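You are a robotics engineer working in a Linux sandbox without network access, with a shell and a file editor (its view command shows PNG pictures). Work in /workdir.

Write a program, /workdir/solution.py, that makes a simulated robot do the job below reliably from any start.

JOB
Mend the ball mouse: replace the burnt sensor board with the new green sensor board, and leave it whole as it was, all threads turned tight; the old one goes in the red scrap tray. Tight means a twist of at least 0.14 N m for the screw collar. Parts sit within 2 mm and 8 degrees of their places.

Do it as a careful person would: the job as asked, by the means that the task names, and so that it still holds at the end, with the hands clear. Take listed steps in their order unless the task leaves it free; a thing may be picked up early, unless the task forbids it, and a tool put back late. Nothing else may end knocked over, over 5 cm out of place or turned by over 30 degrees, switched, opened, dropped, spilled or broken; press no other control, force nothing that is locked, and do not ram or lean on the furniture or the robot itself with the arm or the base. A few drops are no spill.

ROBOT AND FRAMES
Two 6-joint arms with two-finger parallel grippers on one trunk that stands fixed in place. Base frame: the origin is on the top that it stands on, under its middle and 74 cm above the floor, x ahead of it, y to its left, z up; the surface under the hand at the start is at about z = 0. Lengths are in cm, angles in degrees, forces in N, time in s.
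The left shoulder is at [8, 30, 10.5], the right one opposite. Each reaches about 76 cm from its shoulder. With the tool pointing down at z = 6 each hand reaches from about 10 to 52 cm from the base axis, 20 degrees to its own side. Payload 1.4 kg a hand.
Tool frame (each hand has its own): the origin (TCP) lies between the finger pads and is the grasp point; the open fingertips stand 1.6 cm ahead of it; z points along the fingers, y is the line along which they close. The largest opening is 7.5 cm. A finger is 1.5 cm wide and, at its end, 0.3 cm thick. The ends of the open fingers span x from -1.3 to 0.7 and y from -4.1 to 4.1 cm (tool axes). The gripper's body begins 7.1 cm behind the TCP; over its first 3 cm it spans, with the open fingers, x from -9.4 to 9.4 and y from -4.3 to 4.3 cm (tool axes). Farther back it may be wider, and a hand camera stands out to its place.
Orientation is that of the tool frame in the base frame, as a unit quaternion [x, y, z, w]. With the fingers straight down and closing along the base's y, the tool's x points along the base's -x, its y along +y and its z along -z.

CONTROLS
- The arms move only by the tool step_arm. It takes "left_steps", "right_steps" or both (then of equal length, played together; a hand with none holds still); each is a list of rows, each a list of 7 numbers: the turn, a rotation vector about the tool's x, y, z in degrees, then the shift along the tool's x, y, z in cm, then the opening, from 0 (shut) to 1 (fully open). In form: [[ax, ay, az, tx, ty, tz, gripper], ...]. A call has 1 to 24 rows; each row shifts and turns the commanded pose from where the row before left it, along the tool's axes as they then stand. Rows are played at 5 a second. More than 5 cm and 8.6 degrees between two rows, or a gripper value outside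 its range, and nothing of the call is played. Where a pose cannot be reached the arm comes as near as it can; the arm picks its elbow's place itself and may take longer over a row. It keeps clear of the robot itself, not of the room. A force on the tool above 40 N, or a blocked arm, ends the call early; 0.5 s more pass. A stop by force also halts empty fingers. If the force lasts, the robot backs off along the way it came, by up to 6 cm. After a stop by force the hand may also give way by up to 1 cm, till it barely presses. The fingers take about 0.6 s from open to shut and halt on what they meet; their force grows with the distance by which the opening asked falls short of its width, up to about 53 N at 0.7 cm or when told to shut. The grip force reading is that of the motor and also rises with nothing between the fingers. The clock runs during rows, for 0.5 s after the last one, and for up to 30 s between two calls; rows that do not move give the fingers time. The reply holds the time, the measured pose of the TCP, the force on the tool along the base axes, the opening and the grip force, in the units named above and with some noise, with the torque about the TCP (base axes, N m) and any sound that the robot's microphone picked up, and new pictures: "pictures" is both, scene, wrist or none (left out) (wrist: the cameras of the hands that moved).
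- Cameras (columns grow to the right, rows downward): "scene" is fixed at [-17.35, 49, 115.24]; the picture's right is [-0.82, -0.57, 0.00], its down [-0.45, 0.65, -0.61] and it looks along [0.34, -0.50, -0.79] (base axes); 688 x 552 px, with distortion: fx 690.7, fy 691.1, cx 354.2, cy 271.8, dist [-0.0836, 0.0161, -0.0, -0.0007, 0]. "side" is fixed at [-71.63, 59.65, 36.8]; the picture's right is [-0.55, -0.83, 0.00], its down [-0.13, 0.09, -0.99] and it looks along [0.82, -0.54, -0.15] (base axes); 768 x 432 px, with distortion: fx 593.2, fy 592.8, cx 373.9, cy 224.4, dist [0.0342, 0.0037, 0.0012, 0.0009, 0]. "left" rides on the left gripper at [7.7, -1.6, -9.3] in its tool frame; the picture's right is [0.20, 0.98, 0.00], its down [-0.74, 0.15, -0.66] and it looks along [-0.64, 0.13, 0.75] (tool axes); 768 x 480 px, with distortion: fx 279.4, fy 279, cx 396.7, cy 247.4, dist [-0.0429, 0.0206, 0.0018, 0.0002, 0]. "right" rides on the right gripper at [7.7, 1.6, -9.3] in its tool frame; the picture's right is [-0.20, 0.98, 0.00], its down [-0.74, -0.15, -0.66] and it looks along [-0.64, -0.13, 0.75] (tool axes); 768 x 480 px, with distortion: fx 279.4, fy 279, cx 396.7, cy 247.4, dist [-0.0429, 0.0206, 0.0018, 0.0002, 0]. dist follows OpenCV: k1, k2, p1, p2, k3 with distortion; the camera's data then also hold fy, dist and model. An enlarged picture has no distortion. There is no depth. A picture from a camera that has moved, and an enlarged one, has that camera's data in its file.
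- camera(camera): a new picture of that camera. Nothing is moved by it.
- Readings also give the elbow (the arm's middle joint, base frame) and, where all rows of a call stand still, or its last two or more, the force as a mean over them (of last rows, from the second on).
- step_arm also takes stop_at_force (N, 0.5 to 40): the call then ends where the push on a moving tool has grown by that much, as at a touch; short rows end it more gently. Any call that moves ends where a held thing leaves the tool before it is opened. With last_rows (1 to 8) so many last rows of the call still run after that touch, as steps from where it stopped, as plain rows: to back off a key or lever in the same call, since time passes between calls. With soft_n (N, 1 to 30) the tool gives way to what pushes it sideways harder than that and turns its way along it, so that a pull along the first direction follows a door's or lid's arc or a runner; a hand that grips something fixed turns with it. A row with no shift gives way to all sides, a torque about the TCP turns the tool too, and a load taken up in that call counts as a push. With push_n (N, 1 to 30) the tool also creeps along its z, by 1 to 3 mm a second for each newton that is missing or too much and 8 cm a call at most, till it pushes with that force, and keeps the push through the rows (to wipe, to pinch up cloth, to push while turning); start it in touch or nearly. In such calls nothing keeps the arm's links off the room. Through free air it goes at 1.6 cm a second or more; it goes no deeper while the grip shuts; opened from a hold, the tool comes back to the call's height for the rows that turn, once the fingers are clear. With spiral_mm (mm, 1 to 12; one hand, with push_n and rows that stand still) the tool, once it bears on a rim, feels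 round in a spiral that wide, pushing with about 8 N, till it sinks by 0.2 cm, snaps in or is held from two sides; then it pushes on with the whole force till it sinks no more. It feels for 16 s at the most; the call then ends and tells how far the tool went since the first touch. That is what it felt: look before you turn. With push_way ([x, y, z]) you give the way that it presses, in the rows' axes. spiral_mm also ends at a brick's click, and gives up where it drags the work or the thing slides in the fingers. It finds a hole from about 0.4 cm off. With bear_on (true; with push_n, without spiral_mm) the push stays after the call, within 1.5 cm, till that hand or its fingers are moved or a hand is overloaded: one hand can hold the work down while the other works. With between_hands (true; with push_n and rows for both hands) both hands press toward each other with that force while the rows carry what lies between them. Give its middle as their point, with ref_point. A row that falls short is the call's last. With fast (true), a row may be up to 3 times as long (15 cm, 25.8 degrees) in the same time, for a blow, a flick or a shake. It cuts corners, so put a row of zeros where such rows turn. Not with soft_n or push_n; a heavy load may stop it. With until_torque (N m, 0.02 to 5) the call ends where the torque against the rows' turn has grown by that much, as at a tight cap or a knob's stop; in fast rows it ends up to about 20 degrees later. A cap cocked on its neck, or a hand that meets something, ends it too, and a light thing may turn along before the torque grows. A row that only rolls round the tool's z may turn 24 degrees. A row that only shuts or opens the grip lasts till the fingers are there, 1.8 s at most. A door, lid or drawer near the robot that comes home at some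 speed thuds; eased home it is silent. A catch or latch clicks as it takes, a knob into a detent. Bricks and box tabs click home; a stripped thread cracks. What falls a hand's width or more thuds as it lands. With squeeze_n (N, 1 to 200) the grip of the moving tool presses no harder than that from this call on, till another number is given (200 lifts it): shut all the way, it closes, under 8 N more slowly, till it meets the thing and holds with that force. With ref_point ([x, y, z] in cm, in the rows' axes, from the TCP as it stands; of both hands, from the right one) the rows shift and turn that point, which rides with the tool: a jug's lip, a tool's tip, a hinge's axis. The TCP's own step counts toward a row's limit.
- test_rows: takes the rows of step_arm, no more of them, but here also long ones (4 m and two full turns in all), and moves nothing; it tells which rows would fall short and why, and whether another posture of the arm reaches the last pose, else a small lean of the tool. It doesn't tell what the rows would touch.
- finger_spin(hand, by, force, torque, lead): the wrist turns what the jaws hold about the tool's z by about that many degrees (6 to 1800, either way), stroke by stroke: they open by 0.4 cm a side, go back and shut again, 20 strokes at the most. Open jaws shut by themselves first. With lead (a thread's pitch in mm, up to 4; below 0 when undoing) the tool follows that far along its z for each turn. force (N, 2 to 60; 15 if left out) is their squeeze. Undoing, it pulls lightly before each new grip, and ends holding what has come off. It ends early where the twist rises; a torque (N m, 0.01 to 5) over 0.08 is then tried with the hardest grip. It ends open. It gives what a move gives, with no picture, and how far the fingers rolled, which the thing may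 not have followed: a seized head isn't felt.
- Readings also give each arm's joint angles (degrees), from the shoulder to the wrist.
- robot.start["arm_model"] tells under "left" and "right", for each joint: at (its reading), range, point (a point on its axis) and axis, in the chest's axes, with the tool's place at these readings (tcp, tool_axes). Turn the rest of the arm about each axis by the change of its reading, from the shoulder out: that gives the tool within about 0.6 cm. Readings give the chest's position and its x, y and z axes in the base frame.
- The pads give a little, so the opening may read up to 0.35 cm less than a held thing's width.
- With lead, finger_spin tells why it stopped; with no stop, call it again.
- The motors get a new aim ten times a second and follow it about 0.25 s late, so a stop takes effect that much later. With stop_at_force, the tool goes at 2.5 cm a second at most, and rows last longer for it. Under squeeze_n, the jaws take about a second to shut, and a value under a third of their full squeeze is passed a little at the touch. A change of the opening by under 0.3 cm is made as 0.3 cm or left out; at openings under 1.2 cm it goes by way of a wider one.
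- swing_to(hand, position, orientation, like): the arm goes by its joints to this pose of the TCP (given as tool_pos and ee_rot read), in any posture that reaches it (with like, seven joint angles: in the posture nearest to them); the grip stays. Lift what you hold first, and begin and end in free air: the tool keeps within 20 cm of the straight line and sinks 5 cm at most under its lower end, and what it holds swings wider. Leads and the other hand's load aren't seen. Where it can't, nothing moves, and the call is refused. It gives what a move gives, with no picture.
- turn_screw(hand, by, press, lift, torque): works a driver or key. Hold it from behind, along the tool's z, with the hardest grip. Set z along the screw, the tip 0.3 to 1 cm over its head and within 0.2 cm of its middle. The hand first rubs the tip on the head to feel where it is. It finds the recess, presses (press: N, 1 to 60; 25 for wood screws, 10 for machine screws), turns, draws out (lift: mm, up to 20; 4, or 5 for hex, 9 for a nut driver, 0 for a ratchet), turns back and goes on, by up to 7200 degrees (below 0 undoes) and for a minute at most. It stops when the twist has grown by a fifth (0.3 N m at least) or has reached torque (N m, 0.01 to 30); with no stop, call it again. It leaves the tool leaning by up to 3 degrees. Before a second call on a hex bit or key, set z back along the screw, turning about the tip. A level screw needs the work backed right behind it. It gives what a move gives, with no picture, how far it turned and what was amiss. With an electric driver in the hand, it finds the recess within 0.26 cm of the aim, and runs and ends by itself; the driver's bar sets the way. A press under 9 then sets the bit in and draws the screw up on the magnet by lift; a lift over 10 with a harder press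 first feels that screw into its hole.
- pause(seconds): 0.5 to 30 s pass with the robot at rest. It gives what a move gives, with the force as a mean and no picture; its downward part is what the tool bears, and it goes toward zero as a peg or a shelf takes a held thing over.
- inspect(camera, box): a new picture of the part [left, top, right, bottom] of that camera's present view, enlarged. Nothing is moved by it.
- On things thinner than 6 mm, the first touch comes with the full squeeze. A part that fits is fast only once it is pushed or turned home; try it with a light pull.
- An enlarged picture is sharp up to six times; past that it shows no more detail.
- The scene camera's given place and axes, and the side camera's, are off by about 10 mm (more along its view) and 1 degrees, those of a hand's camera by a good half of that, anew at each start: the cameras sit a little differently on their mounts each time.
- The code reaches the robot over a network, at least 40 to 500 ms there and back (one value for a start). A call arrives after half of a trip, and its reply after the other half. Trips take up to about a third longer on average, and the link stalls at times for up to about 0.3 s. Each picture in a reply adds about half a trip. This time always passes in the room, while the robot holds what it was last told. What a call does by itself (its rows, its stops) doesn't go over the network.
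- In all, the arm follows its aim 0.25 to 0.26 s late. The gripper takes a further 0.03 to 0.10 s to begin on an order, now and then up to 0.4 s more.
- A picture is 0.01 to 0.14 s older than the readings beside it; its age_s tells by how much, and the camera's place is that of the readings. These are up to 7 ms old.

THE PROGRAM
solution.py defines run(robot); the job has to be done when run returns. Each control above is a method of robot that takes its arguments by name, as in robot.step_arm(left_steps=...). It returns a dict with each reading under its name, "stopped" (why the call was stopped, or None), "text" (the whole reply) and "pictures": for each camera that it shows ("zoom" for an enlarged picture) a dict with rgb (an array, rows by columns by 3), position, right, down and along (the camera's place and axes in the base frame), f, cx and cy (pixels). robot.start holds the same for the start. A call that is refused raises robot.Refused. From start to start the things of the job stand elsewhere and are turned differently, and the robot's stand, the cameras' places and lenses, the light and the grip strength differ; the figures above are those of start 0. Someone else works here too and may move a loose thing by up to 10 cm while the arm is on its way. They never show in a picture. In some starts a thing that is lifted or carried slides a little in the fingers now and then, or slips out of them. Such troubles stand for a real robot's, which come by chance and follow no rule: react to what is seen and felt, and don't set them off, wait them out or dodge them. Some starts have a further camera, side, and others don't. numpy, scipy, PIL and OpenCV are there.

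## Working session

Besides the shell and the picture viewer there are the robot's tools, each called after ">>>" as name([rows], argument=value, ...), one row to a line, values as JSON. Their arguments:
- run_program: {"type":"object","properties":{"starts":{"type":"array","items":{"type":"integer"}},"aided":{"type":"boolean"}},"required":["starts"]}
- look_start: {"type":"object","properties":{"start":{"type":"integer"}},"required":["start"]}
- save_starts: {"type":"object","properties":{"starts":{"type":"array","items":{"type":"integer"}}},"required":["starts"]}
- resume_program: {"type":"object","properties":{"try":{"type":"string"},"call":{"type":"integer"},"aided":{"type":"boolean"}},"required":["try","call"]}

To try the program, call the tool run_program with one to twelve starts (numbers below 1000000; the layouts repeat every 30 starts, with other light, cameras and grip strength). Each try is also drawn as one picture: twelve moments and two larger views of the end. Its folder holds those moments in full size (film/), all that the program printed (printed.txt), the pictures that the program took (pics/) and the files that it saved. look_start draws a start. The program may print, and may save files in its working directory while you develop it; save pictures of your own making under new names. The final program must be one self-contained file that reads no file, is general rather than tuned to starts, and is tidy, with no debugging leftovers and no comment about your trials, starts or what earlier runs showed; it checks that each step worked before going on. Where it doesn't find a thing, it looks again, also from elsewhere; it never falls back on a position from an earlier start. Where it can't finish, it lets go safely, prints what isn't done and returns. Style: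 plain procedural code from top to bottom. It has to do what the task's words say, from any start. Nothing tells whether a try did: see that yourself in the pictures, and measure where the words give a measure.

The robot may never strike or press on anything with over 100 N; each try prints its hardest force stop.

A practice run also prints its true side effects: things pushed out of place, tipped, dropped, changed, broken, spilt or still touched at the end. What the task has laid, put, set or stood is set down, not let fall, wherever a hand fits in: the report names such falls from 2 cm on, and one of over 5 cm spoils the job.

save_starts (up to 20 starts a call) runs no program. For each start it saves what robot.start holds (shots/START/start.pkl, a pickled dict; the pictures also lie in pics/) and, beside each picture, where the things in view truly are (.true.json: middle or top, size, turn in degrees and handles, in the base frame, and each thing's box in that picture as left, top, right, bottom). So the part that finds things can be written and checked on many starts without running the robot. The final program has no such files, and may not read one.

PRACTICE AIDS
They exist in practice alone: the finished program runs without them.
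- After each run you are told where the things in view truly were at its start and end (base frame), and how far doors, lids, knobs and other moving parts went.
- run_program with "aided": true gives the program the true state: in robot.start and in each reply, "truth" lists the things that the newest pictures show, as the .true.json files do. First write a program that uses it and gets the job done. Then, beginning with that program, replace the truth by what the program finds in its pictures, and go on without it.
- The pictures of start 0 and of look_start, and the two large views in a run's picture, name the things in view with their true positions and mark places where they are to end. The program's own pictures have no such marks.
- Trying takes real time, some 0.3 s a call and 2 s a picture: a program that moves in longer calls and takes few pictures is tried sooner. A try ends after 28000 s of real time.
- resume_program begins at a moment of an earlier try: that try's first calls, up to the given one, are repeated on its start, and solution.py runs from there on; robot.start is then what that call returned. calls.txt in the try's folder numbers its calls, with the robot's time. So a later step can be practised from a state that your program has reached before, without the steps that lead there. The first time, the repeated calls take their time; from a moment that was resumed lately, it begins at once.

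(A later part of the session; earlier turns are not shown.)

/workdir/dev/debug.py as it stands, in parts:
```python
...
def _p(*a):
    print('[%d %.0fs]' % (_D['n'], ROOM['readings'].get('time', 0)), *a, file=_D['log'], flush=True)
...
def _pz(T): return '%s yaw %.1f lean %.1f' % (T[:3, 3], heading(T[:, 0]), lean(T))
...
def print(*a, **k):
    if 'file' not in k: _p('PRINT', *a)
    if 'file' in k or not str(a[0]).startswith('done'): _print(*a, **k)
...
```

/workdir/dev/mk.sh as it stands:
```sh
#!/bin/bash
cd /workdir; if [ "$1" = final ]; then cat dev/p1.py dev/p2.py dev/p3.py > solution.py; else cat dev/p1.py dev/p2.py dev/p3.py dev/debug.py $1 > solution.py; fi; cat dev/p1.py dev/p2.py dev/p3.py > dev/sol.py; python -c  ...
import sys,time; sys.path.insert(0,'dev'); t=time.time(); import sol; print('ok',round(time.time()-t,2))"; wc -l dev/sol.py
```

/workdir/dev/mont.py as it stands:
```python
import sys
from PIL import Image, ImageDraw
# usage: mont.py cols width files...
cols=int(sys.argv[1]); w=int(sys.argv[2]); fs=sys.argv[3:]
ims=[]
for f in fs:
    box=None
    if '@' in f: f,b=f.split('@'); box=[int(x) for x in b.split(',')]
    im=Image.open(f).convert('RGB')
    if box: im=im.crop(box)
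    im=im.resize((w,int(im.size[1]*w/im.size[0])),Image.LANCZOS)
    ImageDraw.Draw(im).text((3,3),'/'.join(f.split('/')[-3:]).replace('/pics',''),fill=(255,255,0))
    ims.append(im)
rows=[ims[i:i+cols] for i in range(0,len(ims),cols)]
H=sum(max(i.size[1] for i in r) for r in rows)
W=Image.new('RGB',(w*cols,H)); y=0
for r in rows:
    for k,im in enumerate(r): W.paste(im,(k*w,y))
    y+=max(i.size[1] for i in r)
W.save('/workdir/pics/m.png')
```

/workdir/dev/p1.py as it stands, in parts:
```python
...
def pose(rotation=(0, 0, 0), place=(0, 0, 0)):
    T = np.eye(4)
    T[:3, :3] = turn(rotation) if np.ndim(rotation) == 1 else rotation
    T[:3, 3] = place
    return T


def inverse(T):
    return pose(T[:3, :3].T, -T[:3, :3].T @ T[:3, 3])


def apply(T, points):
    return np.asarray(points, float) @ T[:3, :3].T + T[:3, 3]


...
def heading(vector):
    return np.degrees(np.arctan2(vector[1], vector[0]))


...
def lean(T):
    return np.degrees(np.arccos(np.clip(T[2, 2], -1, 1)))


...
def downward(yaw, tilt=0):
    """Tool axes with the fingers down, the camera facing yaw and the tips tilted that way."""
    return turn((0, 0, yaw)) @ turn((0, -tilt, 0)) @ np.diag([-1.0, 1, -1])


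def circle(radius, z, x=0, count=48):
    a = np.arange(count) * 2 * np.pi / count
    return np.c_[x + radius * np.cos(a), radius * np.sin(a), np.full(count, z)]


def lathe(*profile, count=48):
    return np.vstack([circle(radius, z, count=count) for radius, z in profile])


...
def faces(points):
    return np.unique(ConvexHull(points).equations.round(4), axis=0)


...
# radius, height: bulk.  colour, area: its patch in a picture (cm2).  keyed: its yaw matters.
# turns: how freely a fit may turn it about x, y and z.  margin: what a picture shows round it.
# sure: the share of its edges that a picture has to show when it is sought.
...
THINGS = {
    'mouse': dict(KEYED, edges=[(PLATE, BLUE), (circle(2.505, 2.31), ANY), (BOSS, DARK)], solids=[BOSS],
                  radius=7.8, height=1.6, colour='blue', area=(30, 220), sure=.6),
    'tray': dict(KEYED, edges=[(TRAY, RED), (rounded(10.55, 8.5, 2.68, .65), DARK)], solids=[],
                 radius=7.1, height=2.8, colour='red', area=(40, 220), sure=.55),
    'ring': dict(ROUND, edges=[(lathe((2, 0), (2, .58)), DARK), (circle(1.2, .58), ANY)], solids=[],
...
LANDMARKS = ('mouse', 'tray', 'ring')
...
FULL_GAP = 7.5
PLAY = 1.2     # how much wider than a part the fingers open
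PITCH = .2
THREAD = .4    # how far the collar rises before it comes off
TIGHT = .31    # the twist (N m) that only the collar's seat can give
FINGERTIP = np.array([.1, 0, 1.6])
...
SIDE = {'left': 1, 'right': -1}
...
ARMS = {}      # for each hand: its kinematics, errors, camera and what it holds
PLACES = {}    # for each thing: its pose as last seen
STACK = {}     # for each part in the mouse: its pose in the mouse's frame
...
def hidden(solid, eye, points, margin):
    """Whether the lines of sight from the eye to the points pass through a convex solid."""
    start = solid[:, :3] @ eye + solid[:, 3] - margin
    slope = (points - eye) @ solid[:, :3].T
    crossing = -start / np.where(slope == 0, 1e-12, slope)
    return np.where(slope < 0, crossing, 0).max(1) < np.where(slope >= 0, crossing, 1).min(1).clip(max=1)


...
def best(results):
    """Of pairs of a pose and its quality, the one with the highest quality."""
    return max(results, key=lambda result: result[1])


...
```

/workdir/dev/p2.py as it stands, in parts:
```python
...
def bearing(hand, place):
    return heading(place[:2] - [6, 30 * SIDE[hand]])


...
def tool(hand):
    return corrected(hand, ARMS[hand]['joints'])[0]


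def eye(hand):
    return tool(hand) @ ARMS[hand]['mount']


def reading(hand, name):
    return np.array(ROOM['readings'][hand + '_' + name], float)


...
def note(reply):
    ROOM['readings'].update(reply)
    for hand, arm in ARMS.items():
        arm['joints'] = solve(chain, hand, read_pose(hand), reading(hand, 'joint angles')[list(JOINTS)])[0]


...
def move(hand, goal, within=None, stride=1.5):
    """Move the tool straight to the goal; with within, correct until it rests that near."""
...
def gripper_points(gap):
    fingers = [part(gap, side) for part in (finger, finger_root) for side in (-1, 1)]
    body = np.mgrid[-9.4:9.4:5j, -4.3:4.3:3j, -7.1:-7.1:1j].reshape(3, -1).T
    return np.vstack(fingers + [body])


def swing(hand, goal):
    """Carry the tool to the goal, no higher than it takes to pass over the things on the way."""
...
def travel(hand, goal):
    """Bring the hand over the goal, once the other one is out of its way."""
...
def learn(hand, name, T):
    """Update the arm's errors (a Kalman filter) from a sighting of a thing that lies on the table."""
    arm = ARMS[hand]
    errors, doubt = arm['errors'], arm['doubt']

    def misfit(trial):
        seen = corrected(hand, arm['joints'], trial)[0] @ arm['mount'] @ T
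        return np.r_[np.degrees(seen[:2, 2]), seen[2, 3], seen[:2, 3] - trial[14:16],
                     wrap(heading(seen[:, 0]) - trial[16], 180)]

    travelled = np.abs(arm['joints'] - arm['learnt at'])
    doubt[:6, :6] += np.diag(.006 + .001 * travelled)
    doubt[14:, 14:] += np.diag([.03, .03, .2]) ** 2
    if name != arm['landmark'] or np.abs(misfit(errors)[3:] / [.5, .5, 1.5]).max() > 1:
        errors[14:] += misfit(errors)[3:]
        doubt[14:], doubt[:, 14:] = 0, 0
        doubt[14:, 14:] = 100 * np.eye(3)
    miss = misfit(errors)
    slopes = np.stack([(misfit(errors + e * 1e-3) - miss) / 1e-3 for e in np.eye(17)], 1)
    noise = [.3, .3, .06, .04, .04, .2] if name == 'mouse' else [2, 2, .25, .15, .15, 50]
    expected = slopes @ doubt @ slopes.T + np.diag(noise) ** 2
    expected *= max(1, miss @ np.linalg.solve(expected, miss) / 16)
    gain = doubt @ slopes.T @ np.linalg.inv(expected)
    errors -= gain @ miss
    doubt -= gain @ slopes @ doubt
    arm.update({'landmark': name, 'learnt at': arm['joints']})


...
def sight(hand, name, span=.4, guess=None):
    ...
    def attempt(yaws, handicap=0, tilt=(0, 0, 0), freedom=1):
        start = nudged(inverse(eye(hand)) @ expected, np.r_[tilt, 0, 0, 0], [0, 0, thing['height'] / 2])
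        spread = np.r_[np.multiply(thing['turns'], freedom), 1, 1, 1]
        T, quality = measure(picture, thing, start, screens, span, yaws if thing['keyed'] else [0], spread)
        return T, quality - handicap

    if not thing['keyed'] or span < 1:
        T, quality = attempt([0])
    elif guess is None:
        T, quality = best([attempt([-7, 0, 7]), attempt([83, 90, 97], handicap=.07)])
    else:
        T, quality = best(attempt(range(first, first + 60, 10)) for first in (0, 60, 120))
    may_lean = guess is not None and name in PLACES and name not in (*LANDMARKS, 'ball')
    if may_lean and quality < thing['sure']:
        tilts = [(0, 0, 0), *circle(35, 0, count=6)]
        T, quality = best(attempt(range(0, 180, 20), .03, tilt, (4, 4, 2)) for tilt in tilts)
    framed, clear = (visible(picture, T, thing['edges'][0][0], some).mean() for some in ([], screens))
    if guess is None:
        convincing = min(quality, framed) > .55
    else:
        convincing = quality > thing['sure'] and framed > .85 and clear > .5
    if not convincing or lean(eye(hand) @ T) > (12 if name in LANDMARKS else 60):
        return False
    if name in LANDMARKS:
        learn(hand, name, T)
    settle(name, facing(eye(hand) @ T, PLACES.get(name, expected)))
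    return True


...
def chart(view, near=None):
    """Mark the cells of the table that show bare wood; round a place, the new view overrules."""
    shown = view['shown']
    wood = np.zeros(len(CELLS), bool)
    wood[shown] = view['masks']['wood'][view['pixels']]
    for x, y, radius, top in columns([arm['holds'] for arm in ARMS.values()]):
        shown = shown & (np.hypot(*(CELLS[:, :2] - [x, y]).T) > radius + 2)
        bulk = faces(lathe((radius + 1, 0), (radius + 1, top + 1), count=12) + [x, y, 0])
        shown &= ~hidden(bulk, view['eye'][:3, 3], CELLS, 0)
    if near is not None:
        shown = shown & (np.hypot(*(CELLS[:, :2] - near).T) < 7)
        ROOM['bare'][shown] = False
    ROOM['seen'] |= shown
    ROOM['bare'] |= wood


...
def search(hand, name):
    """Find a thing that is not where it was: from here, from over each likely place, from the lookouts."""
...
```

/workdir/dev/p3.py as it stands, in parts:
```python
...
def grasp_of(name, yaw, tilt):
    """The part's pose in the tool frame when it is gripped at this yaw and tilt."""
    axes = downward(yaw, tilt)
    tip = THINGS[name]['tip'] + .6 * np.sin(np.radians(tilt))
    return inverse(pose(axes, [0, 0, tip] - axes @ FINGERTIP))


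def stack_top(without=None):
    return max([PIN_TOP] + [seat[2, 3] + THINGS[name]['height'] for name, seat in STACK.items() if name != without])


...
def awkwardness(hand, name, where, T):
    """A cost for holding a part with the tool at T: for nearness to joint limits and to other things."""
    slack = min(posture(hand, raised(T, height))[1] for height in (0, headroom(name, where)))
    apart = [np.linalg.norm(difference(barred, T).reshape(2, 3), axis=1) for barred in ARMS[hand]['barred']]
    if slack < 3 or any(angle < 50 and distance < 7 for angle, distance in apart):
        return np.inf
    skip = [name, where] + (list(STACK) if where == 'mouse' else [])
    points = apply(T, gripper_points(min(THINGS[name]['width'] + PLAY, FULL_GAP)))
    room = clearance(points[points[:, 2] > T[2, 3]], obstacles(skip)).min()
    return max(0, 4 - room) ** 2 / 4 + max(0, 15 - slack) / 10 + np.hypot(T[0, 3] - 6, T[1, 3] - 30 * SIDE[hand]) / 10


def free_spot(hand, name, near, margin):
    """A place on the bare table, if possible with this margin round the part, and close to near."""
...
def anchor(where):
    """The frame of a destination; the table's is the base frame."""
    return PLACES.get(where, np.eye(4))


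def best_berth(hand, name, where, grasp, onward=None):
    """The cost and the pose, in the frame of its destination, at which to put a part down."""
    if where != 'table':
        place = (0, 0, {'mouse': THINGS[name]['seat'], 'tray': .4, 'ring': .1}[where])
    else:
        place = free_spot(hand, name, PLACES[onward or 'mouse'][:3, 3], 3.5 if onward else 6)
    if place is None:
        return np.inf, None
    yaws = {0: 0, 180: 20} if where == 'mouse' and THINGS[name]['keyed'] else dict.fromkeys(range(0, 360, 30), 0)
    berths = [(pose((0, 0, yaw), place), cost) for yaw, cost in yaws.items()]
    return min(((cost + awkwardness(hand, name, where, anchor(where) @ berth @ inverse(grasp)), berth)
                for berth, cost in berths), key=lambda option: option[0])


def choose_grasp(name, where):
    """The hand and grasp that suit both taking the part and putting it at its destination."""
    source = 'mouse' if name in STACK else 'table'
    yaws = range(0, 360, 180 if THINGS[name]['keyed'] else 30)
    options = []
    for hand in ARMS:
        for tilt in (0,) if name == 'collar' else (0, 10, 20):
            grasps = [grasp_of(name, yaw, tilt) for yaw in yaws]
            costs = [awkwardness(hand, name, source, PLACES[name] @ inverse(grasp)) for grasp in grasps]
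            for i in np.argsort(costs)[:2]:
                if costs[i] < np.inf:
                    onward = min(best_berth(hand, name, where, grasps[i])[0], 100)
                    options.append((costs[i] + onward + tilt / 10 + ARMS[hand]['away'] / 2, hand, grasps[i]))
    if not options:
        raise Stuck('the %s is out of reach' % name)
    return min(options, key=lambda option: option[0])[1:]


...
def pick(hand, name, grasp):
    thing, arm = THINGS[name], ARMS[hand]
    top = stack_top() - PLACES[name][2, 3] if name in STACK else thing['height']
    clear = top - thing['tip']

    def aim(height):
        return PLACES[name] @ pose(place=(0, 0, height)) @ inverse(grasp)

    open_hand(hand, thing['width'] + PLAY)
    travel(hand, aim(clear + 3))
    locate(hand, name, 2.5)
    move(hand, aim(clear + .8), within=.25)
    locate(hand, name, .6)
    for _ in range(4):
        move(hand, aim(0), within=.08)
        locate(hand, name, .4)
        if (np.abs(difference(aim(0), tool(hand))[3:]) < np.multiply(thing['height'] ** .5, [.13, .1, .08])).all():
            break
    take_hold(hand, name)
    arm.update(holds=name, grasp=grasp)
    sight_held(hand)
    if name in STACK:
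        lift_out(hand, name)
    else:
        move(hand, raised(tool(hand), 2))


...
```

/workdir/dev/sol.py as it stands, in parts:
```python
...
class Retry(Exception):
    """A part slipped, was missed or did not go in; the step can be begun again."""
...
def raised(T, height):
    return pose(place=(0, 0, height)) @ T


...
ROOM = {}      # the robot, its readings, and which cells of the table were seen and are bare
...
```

```bash
cd /workdir && for r in 020_start38 021_start54 028_start116 027_start104; do echo $r; awk '/DONE collar table/{exit} {print}' runs/$r/dbg.txt | grep -E "COLLAR|rolled|shut" | cut -c1-150; done
```

```text
020_start38
[37 49s] COLLAR 0.004 yaw -146 mouse yaw 89.2
[38 53s] shut 5.75 27.8 F [ 1.6  0.3 -0.6]
[40 60s] rolled None to 42.9 [-0.42 -0.1  -0.12] [ 0.7  0.  -0.3]
[52 76s] COLLAR 0.118 yaw -145 mouse yaw 91.6
[53 80s] shut 5.8 27.6 F [ 0.2 -1.2 -0.4]
[55 87s] rolled None to 44.5 [ 0.01  0.05 -0.07] [ 1.7 -2.  -0.1]
[69 106s] COLLAR 0.191 yaw -145 mouse yaw 91.6
[70 110s] shut 5.79 27.9 F [-2.1  3.3  0.2]
[72 117s] rolled None to 45.2 [ 0.04  0.12 -0.09] [ 3.  -2.7  0.4]
[83 132s] COLLAR 0.329 yaw -144 mouse yaw 92.6
[84 136s] shut 5.77 27.9 F [-1.1 -0.1  0.5]
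[86 143s] rolled None to 45.3 [ 0.04  0.04 -0.04] [ 3.2 -3.5  1.2]
[101 163s] COLLAR 0.457 yaw -144 mouse yaw 92.9
[102 166s] shut 5.81 27.2 F [-2.9  3.1 -0.5]
[104 174s] rolled stopped in row 4 (left hand): the torque grew by the amount asked; the commanded pose is now the measured one to 34.1 [ 0.07  0.03 -
[117 192s] COLLAR 0.437 yaw -144 mouse yaw 98.7
[118 195s] shut 5.81 27.5 F [0.2 0.2 0.5]
[119 197s] rolled stopped in row 4 (left hand): the torque grew by the amount asked; the commanded pose is now the measured one to -134.1 [ 0.02 -0.1 
[132 209s] COLLAR 0.415 yaw -145 mouse yaw 106.0
[133 212s] shut 5.79 27.2 F [-0.2  1.4  0.4]
[135 220s] rolled None to 44.6 [ 0.01 -0.04 -0.04] [-2.9  2.4 -0.5]
[157 251s] shut 5.75 27.1 F [-1.7  1.   0.7]
021_start54
[35 37s] COLLAR 0.006 yaw -146 mouse yaw -93.0
[36 40s] shut 5.76 26.3 F [ 1.1 -2.2  1. ]
[38 46s] rolled None to 43.4 [-0.06 -0.12 -0.05] [-1.2  1.6  0.1]
[49 59s] COLLAR 0.111 yaw -145 mouse yaw -92.0
[50 61s] shut 5.79 27.1 F [ 1.5 -2.9  2.2]
[52 68s] rolled None to 44.6 [-0.47 -0.31 -0.09] [-3.7  4.2  0.7]
[62 80s] COLLAR 0.210 yaw -144 mouse yaw -91.4
[63 82s] shut 5.8 25.8 F [-0.5  0.2  0.5]
[65 89s] rolled None to 45.6 [ 0.46  0.42 -0.08] [ 5.2 -4.6  2.5]
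[75 101s] COLLAR 0.333 yaw -144 mouse yaw -91.4
[76 103s] shut 5.74 26.9 F [-0.5 -1.3  0.2]
[78 114s] rolled None to 44.5 [ 0.    0.02 -0.05] [ 1.9 -0.9  0.7]
[99 134s] shut 5.74 26.8 F [ 0.4 -1.9  0.8]
028_start116
[40 47s] COLLAR 0.015 yaw -145 mouse yaw 88.4
[41 50s] shut 5.76 25.4 F [-2.5  2.8  0.2]
[43 57s] rolled None to 45.1 [-0.13  0.09 -0.08] [-1.6  4.8  0.2]
[52 68s] COLLAR 0.110 yaw -145 mouse yaw 90.3
[53 71s] shut 5.8 25.7 F [-0.9  0.6  0.1]
[55 81s] rolled None to 45.0 [-0.45 -0.37 -0.04] [ 1.2  1.  -0.4]
[67 95s] COLLAR 0.230 yaw -144 mouse yaw 90.4
[68 97s] shut 5.74 31.0 F [-1.1  2.8 -0.4]
[70 105s] rolled None to 45.6 [-0.01 -0.12 -0.04] [ 0.4 -0.9  0.7]
[84 120s] COLLAR 0.334 yaw -144 mouse yaw 90.4
[85 123s] shut 5.8 31.4 F [-3.1  4.7  0.3]
[87 133s] rolled None to 45.1 [-0.02 -0.06 -0.06] [-1.7  1.8 -1.6]
[111 156s] shut 5.8 31.6 F [-2.   1.2  0.3]
027_start104
[38 36s] COLLAR 0.002 yaw -143 mouse yaw -84.9
[39 38s] shut 5.74 30.4 F [ 0.5 -0.2  0.6]
[41 45s] rolled None to 47.5 [ 0.68  0.2  -0.06] [ 0.5 -4.7  1.8]
[50 54s] COLLAR 0.083 yaw -143 mouse yaw -84.4
[51 56s] shut 5.82 31.1 F [-1.3  1.4 -0.4]
[53 63s] rolled None to 47.2 [ 0.61  0.47 -0.06] [ 4.2 -4.4  0.7]
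[63 73s] COLLAR 0.206 yaw -143 mouse yaw -84.6
[64 75s] shut 5.74 31.0 F [ 0.8 -2.1 -0.2]
[66 83s] rolled None to 47.4 [ 0.54  0.51 -0.03] [ 4.2 -4.6  0.4]
[79 95s] COLLAR 0.316 yaw -143 mouse yaw -81.7
[80 97s] shut 5.81 30.8 F [-0.4  1.9  0.3]
[82 109s] rolled None to 47.1 [-0.03  0.08 -0.03] [ 5.3 -4.8 -0.2]
[103 129s] shut 5.78 30.1 F [-1.9  2.2 -0.6]
```

```bash
cd /workdir && sed -n '344,350p' runs/028_start122/dbg.txt | cut -c1-150; cat dev/bestf.sh; python dev/mont.py 3 400 $(dev/bestf.sh 028_start122:586 028_start122:590 028_start122:595)
```

```text
[579 603s] sight left ball 0.8 True q 0.84 [-0.01 -0.04  5.07] yaw 0.0 lean 0.0 in mouse
[579 603s] DONE ball mouse
[579 603s] PRINT done: put the ball back
[579 603s] GRASP collar mouse left tilt 0 yaw 120
[582 610s] travel left [29.04 35.19 11.68] goal [28.83 35.18 10.57]
[583 610s] sight left collar 2.5 False q 0.15 
[584 610s] sight left collar 4.0 False q 0.27 
#!/bin/bash
# best overlay of each given call: bestf.sh run:call ...
for a in "$@"; do ls runs/${a%%:*}/f$(printf %04d ${a##*:})_* | tail -1; donels: cannot access 'runs/028_start122/f0586_*': No such file or directory
```

View /workdir/pics/m.png

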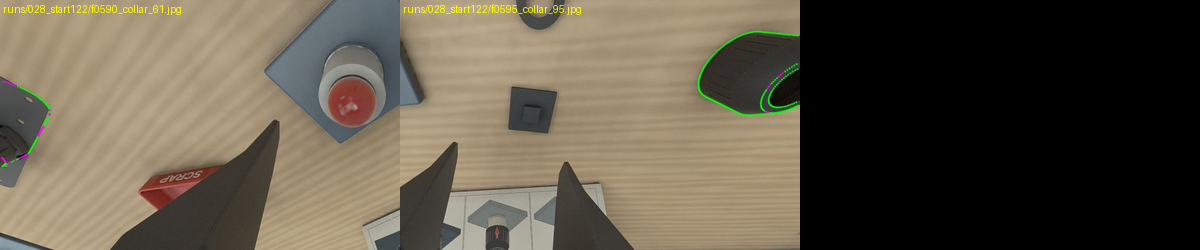

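```bash
cd /workdir && python - <<'EOF'
def sub(f, a, b):
    s=open(f).read()
    assert s.count(a)==1, (f,a,s.count(a))
    open(f,'w').write(s.replace(a,b))
sub('dev/p2.py',"""    if name != arm['landmark'] or np.abs(misfit(errors)[3:] / [.5, .5, 1.5]).max() > 1:
""","""    wobble = .5 + .006 * travelled[5]
    if name != arm['landmark'] or np.abs(misfit(errors)[3:] / [wobble, wobble, 1.5]).max() > 1:
""")
EOF
cat > /tmp/marg.py <<'EOF'
import re,glob,sys,numpy as np
seat={'green board':3.29,'lens':3.45,'cup':2.3,'ball':5.05,'collar':1.65}
res={k:[] for k in seat}
for d in sorted(sum([glob.glob('runs/%s_start*'%r) for r in sys.argv[1:]],[])):
    L=open(d+'/dbg.txt').read().split('\n')
    n=0;F=0
    for i,l in enumerate(L):
        if 'GRASP' in l: n=0;F=0
        if 'offset' in l:
            n+=1; F=max(F,np.linalg.norm(np.array(re.search(r'F \[([^]]*)\]',l).group(1).split(),float)))
        m=re.search(r'DONE (.*) mouse',l)
        if m:
            k=m.group(1); s=re.search(r'q ([\d.]+) \[([^]]*)\] yaw ([-\d.]+) lean ([\d.]+)',L[i-1])
            if not s: continue
            p=np.array(s.group(2).split(),float)
            res[k].append((np.hypot(*p[:2]),p[2]-seat[k],(float(s.group(3))+90)%180-90,float(s.group(4)),float(s.group(1)),n,F))
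np.set_printoptions(precision=2,suppress=True,linewidth=160)
print('off dz yaw lean q n F')
for k,v in res.items():
    v=np.array(v); print(k,len(v),'\n min',v.min(0),'\n med',np.median(v,0),'\n max',v.max(0))
EOF
python /tmp/marg.py 027 028; grep -h " held " runs/02[78]_start*/dbg.txt | awk '{k=$4; q=($5=="board")?$8:$7; if(!(k in m)||q<m[k])m[k]=q; n[k]++} END{for(k in m)print k,n[k],m[k]}'; grep -h " calibrate " runs/02[78]_start*/dbg.txt | awk '{print $6}' | sort -n | head -5 | xargs
```

```text
off dz yaw lean q n F
green board 24 
 min [ 0.   -0.03 -0.4   0.1   0.84  8.    1.66] 
 med [ 0.05  0.    0.1   0.3   0.9  11.    5.57] 
 max [ 0.08  0.02  1.5   0.6   0.94 14.    7.74]
lens 24 
 min [ 0.    0.   -0.4   0.4   0.95 10.    2.42] 
 med [ 0.07  0.04  0.05  0.6   0.99 12.    5.71] 
 max [ 0.1   0.08  0.7   0.7   1.   20.    8.44]
cup 24 
 min [  0.01  -0.03 -90.     0.     0.69  12.     1.79] 
 med [ 0.05 -0.01  0.    0.1   0.89 18.    5.45] 
 max [ 0.15  0.16 60.    1.7   0.95 25.    7.8 ]
ball 24 
 min [  0.01  -0.32 -90.     0.     0.76   0.     0.  ] 
 med [ 0.08 -0.06  0.    0.    0.89  0.    0.  ] 
 max [ 0.29  0.07 60.    0.    0.99  0.    0.  ]
collar 24 
 min [  0.     0.37 -90.     0.     0.8   22.     4.81] 
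 med [ 0.02  0.42  0.    0.3   0.88 24.    6.52] 
 max [ 0.08  0.45 60.    0.4   0.92 31.    9.36]
ball 144 0.60
lens 192 0.91
cup 192 0.77
green 120 0.81
burnt 73 0.95
collar 192 0.75
0.65 0.68 0.74 0.75 0.76
```

```bash
cd /workdir && grep -B1 "DONE cup mouse" runs/02[78]_start*/dbg.txt | grep sight | sed 's/runs.//; s/dbg.txt-//' | awk '{print}' | cut -c1-130 | sort -t'q' -k2 | head -5; grep -h " held ball" runs/02[78]_start*/dbg.txt | sort -k7 -n | head -4;  grep " calibrate " runs/02[78]_start*/dbg.txt | sort -k6 -n | head -4 | cut -c1-140
```

```text
027_start107/[492 599s] sight right cup 0.8 True q 0.69 [-0.1  -0.11  2.46] yaw -120.0 lean 1.7 in mouse
027_start103/[435 472s] sight left cup 0.8 True q 0.82 [-0.03 -0.    2.29] yaw -30.0 lean 0.0 in mouse
027_start106/[450 484s] sight left cup 0.8 True q 0.83 [-0.01  0.01  2.28] yaw -30.0 lean 0.0 in mouse
028_start118/[499 556s] sight left cup 0.8 True q 0.84 [-0.06  0.04  2.28] yaw 90.0 lean 0.1 in mouse
027_start105/[455 417s] sight left cup 0.8 True q 0.84 [0.04 0.01 2.3 ] yaw -30.0 lean 0.0 in mouse
[157 176s] held ball True q 0.60 [ 0.31 -0.02  2.94] up [-9.86  0.  ] gap 3.25
[473 457s] held ball True q 0.67 [ 0.3  -0.01  2.85] up [-9.89  0.  ] gap 3.25
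[167 239s] held ball True q 0.68 [ 0.23 -0.06  2.48] up [0. 0.] gap 3.28
[158 205s] held ball True q 0.71 [ 0.39 -0.04  2.3 ] up [-0.03  0.  ] gap 3.27
runs/028_start121/dbg.txt:[22 29s] calibrate left q 0.65 [ 8.11 -1.41 -9.42] [ 7.66 -1.54 -9.36]
runs/028_start112/dbg.txt:[3 2s] calibrate right q 0.68 [ 7.91  1.56 -9.38] [ 7.78  1.58 -9.4 ]
runs/028_start113/dbg.txt:[13 13s] calibrate right q 0.74 [ 7.9   2.21 -9.28] [ 7.78  1.63 -9.43]
runs/028_start120/dbg.txt:[14 14s] calibrate right q 0.75 [ 8.    1.09 -9.12] [ 7.78  1.62 -9.41]
```

```bash
cd /workdir && grep -B12 -A22 "DONE cup mouse" runs/027_start107/dbg.txt | cut -c1-130 | grep -v offset | head -40;  python dev/mont.py 2 500 $(dev/bestf.sh 027_start107:492 027_start103:435)
```

```text
[484 592s] sight right mouse 0.4 True q 0.98 [30.53  0.98 -0.01] yaw 88.8 lean 0.1
[486 594s] sight right mouse 0.4 True q 0.99 [30.53  0.97 -0.  ] yaw 88.8 lean 0.1
[487 594s] held cup True q 0.92 [ 0.12 -0.    3.36] up [-0.09  0.06] gap 4.73
[489 598s] let go [30.48  0.98  2.32] yaw -31.0 lean 0.2
[491 599s] sight right mouse 0.6 True q 1.00 [30.55  0.95 -0.  ] yaw 88.9 lean 0.1
[492 599s] sight right cup 0.8 True q 0.69 [-0.1  -0.11  2.46] yaw -120.0 lean 1.7 in mouse
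[492 599s] DONE cup mouse
[492 599s] PRINT done: fit the cup
[492 599s] GRASP ball mouse left tilt 0 yaw -60
[496 611s] travel left [28.08 19.08  9.19] goal [28.26 19.2   8.3 ]
[497 611s] sight left ball 2.5 True q 0.98 [28.09 19.35  0.4 ] yaw 150.4 lean 1.2
[499 613s] sight left ball 0.6 True q 0.99 [28.15 19.36  0.28] yaw 150.4 lean 1.2
[506 621s] sight left ball 0.4 True q 0.81 [28.15 19.26  0.19] yaw 150.4 lean 1.2
[511 625s] sight left ball 0.4 True q 0.79 [28.13 19.31  0.23] yaw 150.4 lean 1.2
[512 628s] shut 3.26 20.7 F [ 1.7 -0.5 -0.1]
[513 628s] held ball True q 0.81 [ 0.41 -0.04  2.74] up [ 0. -0.] gap 3.26
[515 630s] held ball True q 0.73 [ 0.46 -0.06  2.65] up [ 0. -0.] gap 3.26
[517 636s] travel left [30.14  0.76 11.  ] goal [30.2   0.66 10.81]
[518 636s] sight left mouse 2.5 True q 1.00 [29.83  0.09 -0.01] yaw 89.0 lean 0.1
[520 638s] sight left mouse 0.6 True q 1.00 [29.81  0.09 -0.  ] yaw 89.0 lean 0.1
[521 638s] held ball True q 0.81 [ 0.17 -0.01  2.89] up [ 0. -0.] gap 3.26
[530 648s] touched [29.85  0.23  5.05] yaw 59.1 lean 0.3 F [0.3 0.5 0. ]
[531 650s] let go [29.8   0.24  5.  ] yaw 59.1 lean 0.3
[533 651s] sight left mouse 0.6 True q 0.98 [29.81  0.1   0.  ] yaw 89.0 lean 0.1
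[534 651s] sight left ball 0.8 True q 0.96 [-0.1   0.2   4.81] yaw -30.0 lean 0.0 in mouse
[534 651s] DONE ball mouse
[534 651s] PRINT done: put the ball back
[534 651s] GRASP collar mouse left tilt 0 yaw -150
[537 657s] travel left [17.79 11.77 11.86] goal [17.86 11.87 10.79]
```

View /workdir/pics/m.png

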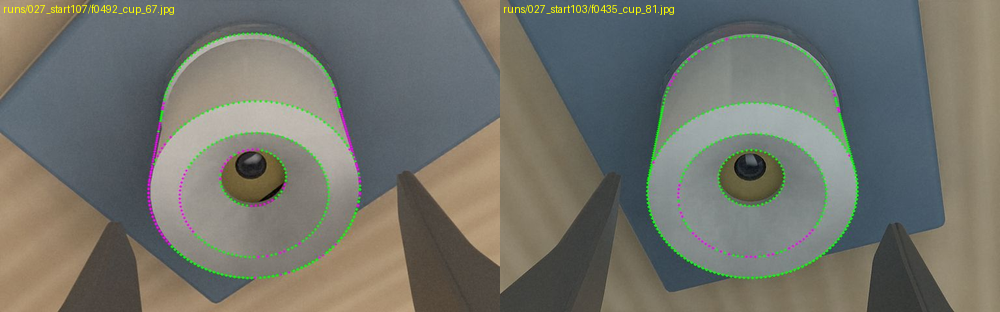

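```bash
cd /workdir && for i in 1 2 3; do cp dev/p$i.py /tmp/p${i}_028.py; done; cat dev/x3.py; echo ------; cat dev/x4.py; python - <<'EOF'
def sub(f, a, b):
    s=open(f).read()
    assert s.count(a)==1, (f,a,s.count(a))
    open(f,'w').write(s.replace(a,b))
sub('dev/p1.py',"""# turns: how freely""","""# underside: the edges that show from below, for the parts that can be set upright after a fall.
# turns: how freely""")
sub('dev/p2.py',"""    may_lean = guess is not None and name in PLACES and name not in (*LANDMARKS, 'ball')
    if may_lean and quality < thing['sure']:
        tilts = [(0, 0, 0), *circle(35, 0, count=6)]
        T, quality = best(attempt(range(0, 180, 20), .03, tilt, (4, 4, 2)) for tilt in tilts)
""","""    if guess is not None and name in PLACES and name not in (*LANDMARKS, 'ball'):
        tilts = [(0, 0, 0), *circle(35, 0, count=6)]
        if 'underside' in thing:
            tilts += [(180, 0, 0), *circle(90, 0, count=12)]
        T, quality = best([(T, quality)] + [attempt(range(0, 180, 20), .04, tilt, (4, 4, 2)) for tilt in tilts])
""")
sub('dev/p2.py',"""    if not convincing or lean(eye(hand) @ T) > (12 if name in LANDMARKS else 60):
""","""    if not convincing or 'underside' not in thing and lean(eye(hand) @ T) > (12 if name in LANDMARKS else FALLEN):
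""")
sub('dev/p1.py',"""PITCH = .2
""","""FALLEN = 60    # the lean past which a part lies on its side
PITCH = .2
""")
sub('dev/p3.py',"""    \"\"\"The part's pose in the tool frame when it is gripped at this yaw and tilt.\"\"\"
    axes = downward(yaw, tilt)
    tip = THINGS[name]['tip'] + .6 * np.sin(np.radians(tilt))
    return inverse(pose(axes, [0, 0, tip] - axes @ FINGERTIP))
""","""    \"\"\"The part's footing in the tool frame when it is gripped at this yaw and tilt.\"\"\"
    axes = downward(yaw, tilt)
    tip = THINGS[name]['tip'] + .6 * np.sin(np.radians(abs(tilt)))
    return inverse(pose(axes, [0, 0, tip] - axes @ FINGERTIP))


def bulk(name, T):
    \"\"\"The point under the middle of a part at this pose, and its height over that point.\"\"\"
    points = apply(T, THINGS[name]['edges'][0][0])
    return np.r_[points[:, :2].mean(0), points[:, 2].min()], np.ptp(points[:, 2])


def footing(name):
    \"\"\"The frame in which a part is gripped: its own, or an upright one under it if it has fallen.\"\"\"
    T = PLACES[name]
    if lean(T) < FALLEN:
        return T
    return pose((0, 0, heading(T[:, 2] if lean(T) < 180 - FALLEN else T[:, 0])), bulk(name, T)[0])
""")
sub('dev/p3.py',"""    return max(0, 4 - room) ** 2 / 4 + max(0, 15 - slack) / 10 + np.hypot(T[0, 3] - 6, T[1, 3] - 30 * SIDE[hand]) / 10
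""","""    reach = np.hypot(T[0, 3] - 6, T[1, 3] - 30 * SIDE[hand])
    return max(0, 4 - room) ** 2 / 4 + 5 * max(0, -room) + max(0, 15 - slack) / 10 + reach / 10
""")
sub('dev/p3.py','''def best_berth(hand, name, where, grasp, onward=None):
''','''def tipping_berths(name, grasp, place):
    """For a part held on its side or head: the poses that a tilt of the tool gives it, costed by their lean."""
    turned = [pose(downward(yaw, tilt)) @ grasp for yaw in range(0, 360, 30) for tilt in (-55, -45, -35, 35, 45, 55)]
    berths = [pose(place=place - bulk(name, T)[0]) @ T for T in turned]
    return [(berth, max(lean(berth), 25) / 5) for berth in berths
            if apply(berth @ inverse(grasp), gripper_points(FULL_GAP))[:, 2].min() > .3]


def best_berth(hand, name, where, grasp, onward=None):
''')
sub('dev/p3.py',"""    yaws = {0: 0, 180: 20} if where == 'mouse' and THINGS[name]['keyed'] else dict.fromkeys(range(0, 360, 30), 0)
    berths = [(pose((0, 0, yaw), place), cost) for yaw, cost in yaws.items()]
    return min(((cost + awkwardness(hand, name, where, anchor(where) @ berth @ inverse(grasp)), berth)
                for berth, cost in berths), key=lambda option: option[0])
""","""    if lean(grasp) < 180 - FALLEN:
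        berths = tipping_berths(name, grasp, place) if where == 'table' else []
    elif where == 'mouse' and THINGS[name]['keyed']:
        berths = [(pose(place=place), 0), (pose((0, 0, 180), place), 20)]
    else:
        berths = [(pose((0, 0, yaw), place), 0) for yaw in range(0, 360, 30)]
    return min(((cost + awkwardness(hand, name, where, anchor(where) @ berth @ inverse(grasp)), berth)
                for berth, cost in berths), key=lambda option: option[0], default=(np.inf, None))
""")
sub('dev/p3.py',"""    yaws = range(0, 360, 180 if THINGS[name]['keyed'] else 30)
    options = []
    for hand in ARMS:
        for tilt in (0,) if name == 'collar' else (0, 10, 20):
            grasps = [grasp_of(name, yaw, tilt) for yaw in yaws]
            costs = [awkwardness(hand, name, source, PLACES[name] @ inverse(grasp)) for grasp in grasps]
            for i in np.argsort(costs)[:2]:
                if costs[i] < np.inf:
                    onward = min(best_berth(hand, name, where, grasps[i])[0], 100)
                    options.append((costs[i] + onward + tilt / 10 + ARMS[hand]['away'] / 2, hand, grasps[i]))
""","""    on_its_side = FALLEN < lean(PLACES[name]) < 180 - FALLEN
    yaws = range(0, 360, 180 if THINGS[name]['keyed'] or on_its_side else 30)
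    tilts = (0,) if name == 'collar' else (0, 10, 20)
    if lean(PLACES[name]) > FALLEN:
        where, tilts = 'table', (-25, -12, 0, 12, 25)
    options = []
    for hand in ARMS:
        for tilt in tilts:
            grasps = [grasp_of(name, yaw, tilt) for yaw in yaws]
            costs = [awkwardness(hand, name, source, footing(name) @ inverse(grasp)) for grasp in grasps]
            for i in np.argsort(costs)[:2]:
                if costs[i] < np.inf:
                    held = grasps[i] @ inverse(footing(name)) @ PLACES[name]
                    onward = min(best_berth(hand, name, where, held)[0], 100)
                    options.append((costs[i] + onward + abs(tilt) / 10 + ARMS[hand]['away'] / 2, hand, grasps[i]))
""")
sub('dev/p3.py',"""    top = stack_top() - PLACES[name][2, 3] if name in STACK else thing['height']
    clear = top - thing['tip']

    def aim(height):
        return PLACES[name] @ pose(place=(0, 0, height)) @ inverse(grasp)
""","""    top = stack_top() - PLACES[name][2, 3] if name in STACK else max(thing['height'], bulk(name, PLACES[name])[1])
    clear = top - thing['tip']

    def aim(height):
        return footing(name) @ pose(place=(0, 0, height)) @ inverse(grasp)
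""")
sub('dev/p3.py',"""    arm.update(holds=name, grasp=grasp)
""","""    arm.update(holds=name, grasp=grasp @ inverse(footing(name)) @ PLACES[name])
""")
sub('dev/p2.py',"""        bulk = faces(lathe((radius + 1, 0), (radius + 1, top + 1), count=12) + [x, y, 0])
        shown &= ~hidden(bulk, view""","""        column = faces(lathe((radius + 1, 0), (radius + 1, top + 1), count=12) + [x, y, 0])
        shown &= ~hidden(column, view""")
EOF
ls runs/028_start112/*.pkl runs/028_start120/*.pkl | xargs -n1 basename | xargs; head -3 runs/028_start112/calls.txt | cut -c1-200
```

```text
# practice only: let parts fall during a carry
import random as _rnd
_DROP = dict(left=None)
_swing0, _play0 = swing, play
def swing(hand, goal):
    name = ARMS[hand]['holds']
    if _DROP['left'] is None:
        _rnd.seed(int(reading('left', 'tool_pos')[0] * 1e4)); _DROP['left'] = {'burnt board': 1, 'green board': 1, 'lens': 1, 'cup': 1, 'collar': 1, 'ball': 1}
        _DROP['left'].update(globals().get('_PLAN', {}))
    _DROP['armed'] = name and _DROP['left'][name] > 0 and _rnd.random() < .5
    try: _swing0(hand, goal)
    finally: _DROP['armed'] = False
def play(hand, rows, **o):
    if _DROP.get('armed') and len(rows) >= 3 and np.linalg.norm(np.array(rows)[:, 3:5], axis=1).sum() > 3:
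        name = ARMS[hand]['holds']; _DROP['left'][name] -= 1; _DROP['armed'] = False
        T = tool(hand); near = []
        for r in rows:
            T = T @ pose(r[:3], r[3:]); near.append(np.linalg.norm((T - PLACES['mouse'])[:2, 3]))
        ks = list(range(len(rows)))
        k = _rnd.choice(ks); _p('DROPPING', name, 'row', k, 'of', len(rows), 'near %.1f' % near[k])
        g = (THINGS[name]['width'] + .7) / 7.5
        R = [[*map(float, r), 0] for r in rows[:k + 1]][-22:]
        R[-1][6] = g
        if k >= 22: _play0(hand, rows[:k - 21])
        note(ROOM['robot'].step_arm(**{hand + '_steps': R + [[0] * 6 + [g]]}))
        ARMS[hand]['gap'] = 0.0
        note(ROOM['robot'].step_arm(**{hand + '_steps': [[0, 0, 0, 0, 0, -2, g], [0, 0, 0, 0, 0, -2, g]]}))
        return _play0(hand, [np.zeros(6)])
    return _play0(hand, rows, **o)
------

def restore(robot, path):
    a, p, s, r = _pk.load(open(path, 'rb'))
    ARMS.update(a); PLACES.update(p); STACK.update(s); ROOM.update(r); ROOM.update(robot=robot, readings={})
    note(robot.start)

def _run(robot):
    restore(robot, '/workdir/runs/022_start67/state0339_burntboard_tray.pkl')
    ARMS['left'].update(holds='green board', grasp=grasp_of('green board', 0, 0), gap=0.0, away=False)
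    ARMS['right']['away'] = np.linalg.norm(tool('right')[:2, 3] - [25, -33]) < 2
    persist(transfer, 'green board', 'mouse')
fits.pkl state0144_collar_table.pkl state0181_ball_ring.pkl state0226_cup_table.pkl state0279_lens_table.pkl state0327_burntboard_tray.pkl state0376_greenboard_mouse.pkl state0424_lens_mouse.pkl state0469_cup_mouse.pkl state0517_ball_mouse.pkl state0575_collar_mouse.pkl fits.pkl state0140_collar_table.pkl state0174_ball_ring.pkl state0219_cup_table.pkl state0257_lens_table.pkl state0308_burntboard_tray.pkl state0358_greenboard_mouse.pkl state0397_lens_mouse.pkl state0446_cup_mouse.pkl state0488_ball_mouse.pkl state0551_collar_mouse.pkl
1 0.1 s inspect
2 2.3 s step_arm
3 2.4 s inspect
```

```bash
cd /workdir && sed -i 's/    if lean(grasp) < 180 - FALLEN:/    if lean(grasp) < 150:/' dev/p3.py && cat > dev/x5.py <<'EOF'

# practice only: tip parts over by letting them fall from a tilted hand
import random as _rnd
_TIP = dict(done=set())
_place0 = place
def place(hand, name, where, onward=None):
    arm = ARMS[hand]
    if name in ('lens', 'cup', 'collar') and onward is None and (name, where) not in _TIP['done'] and lean(arm['grasp']) > 150:
        if not _TIP['done']: _rnd.seed(int(reading('left', 'tool_pos')[0] * 1e4))
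        _TIP['done'].add((name, where))
        spot_ = free_spot(hand, name, PLACES['mouse'][:3, 3], 7)
        opts = []
        for yaw in range(0, 360, 20):
            for tilt in (-75, -62, 62, 75):
                T = pose(downward(yaw, tilt), spot_)
                pts = apply(T, gripper_points(FULL_GAP))
                T = raised(T, 1.5 - pts[:, 2].min())
                if lean(T @ arm['grasp']) > 68 and awkwardness(hand, name, 'table', T) < 6: opts.append(T)
        if opts:
            T = _rnd.choice(opts)
            travel(hand, T); move(hand, T)
            _p('DROPPING', name, _pz(tool(hand) @ arm['grasp']))
            g = (THINGS[name]['width'] + 1.2) / 7.5
            note(ROOM['robot'].step_arm(**{hand + '_steps': [[0] * 6 + [g]] * 6}))
            arm['gap'] = g * 7.5; arm['holds'] = None
            PLACES[name] = pose(place=spot_)
            swing(hand, pose(downward(bearing(hand, spot_)), spot_ + [0, 0, 13]))
            search(hand, name)
            raise Retry('the %s was let fall' % name)
    return _place0(hand, name, where, onward)
_arrived0 = arrived
def arrived(name, where):
    return _arrived0(name, where) and not (where == 'table' and lean(PLACES[name]) > 60)
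EOF
dev/mk.sh dev/x5.py
```

```text
ok 0.36
1420 dev/sol.py
```

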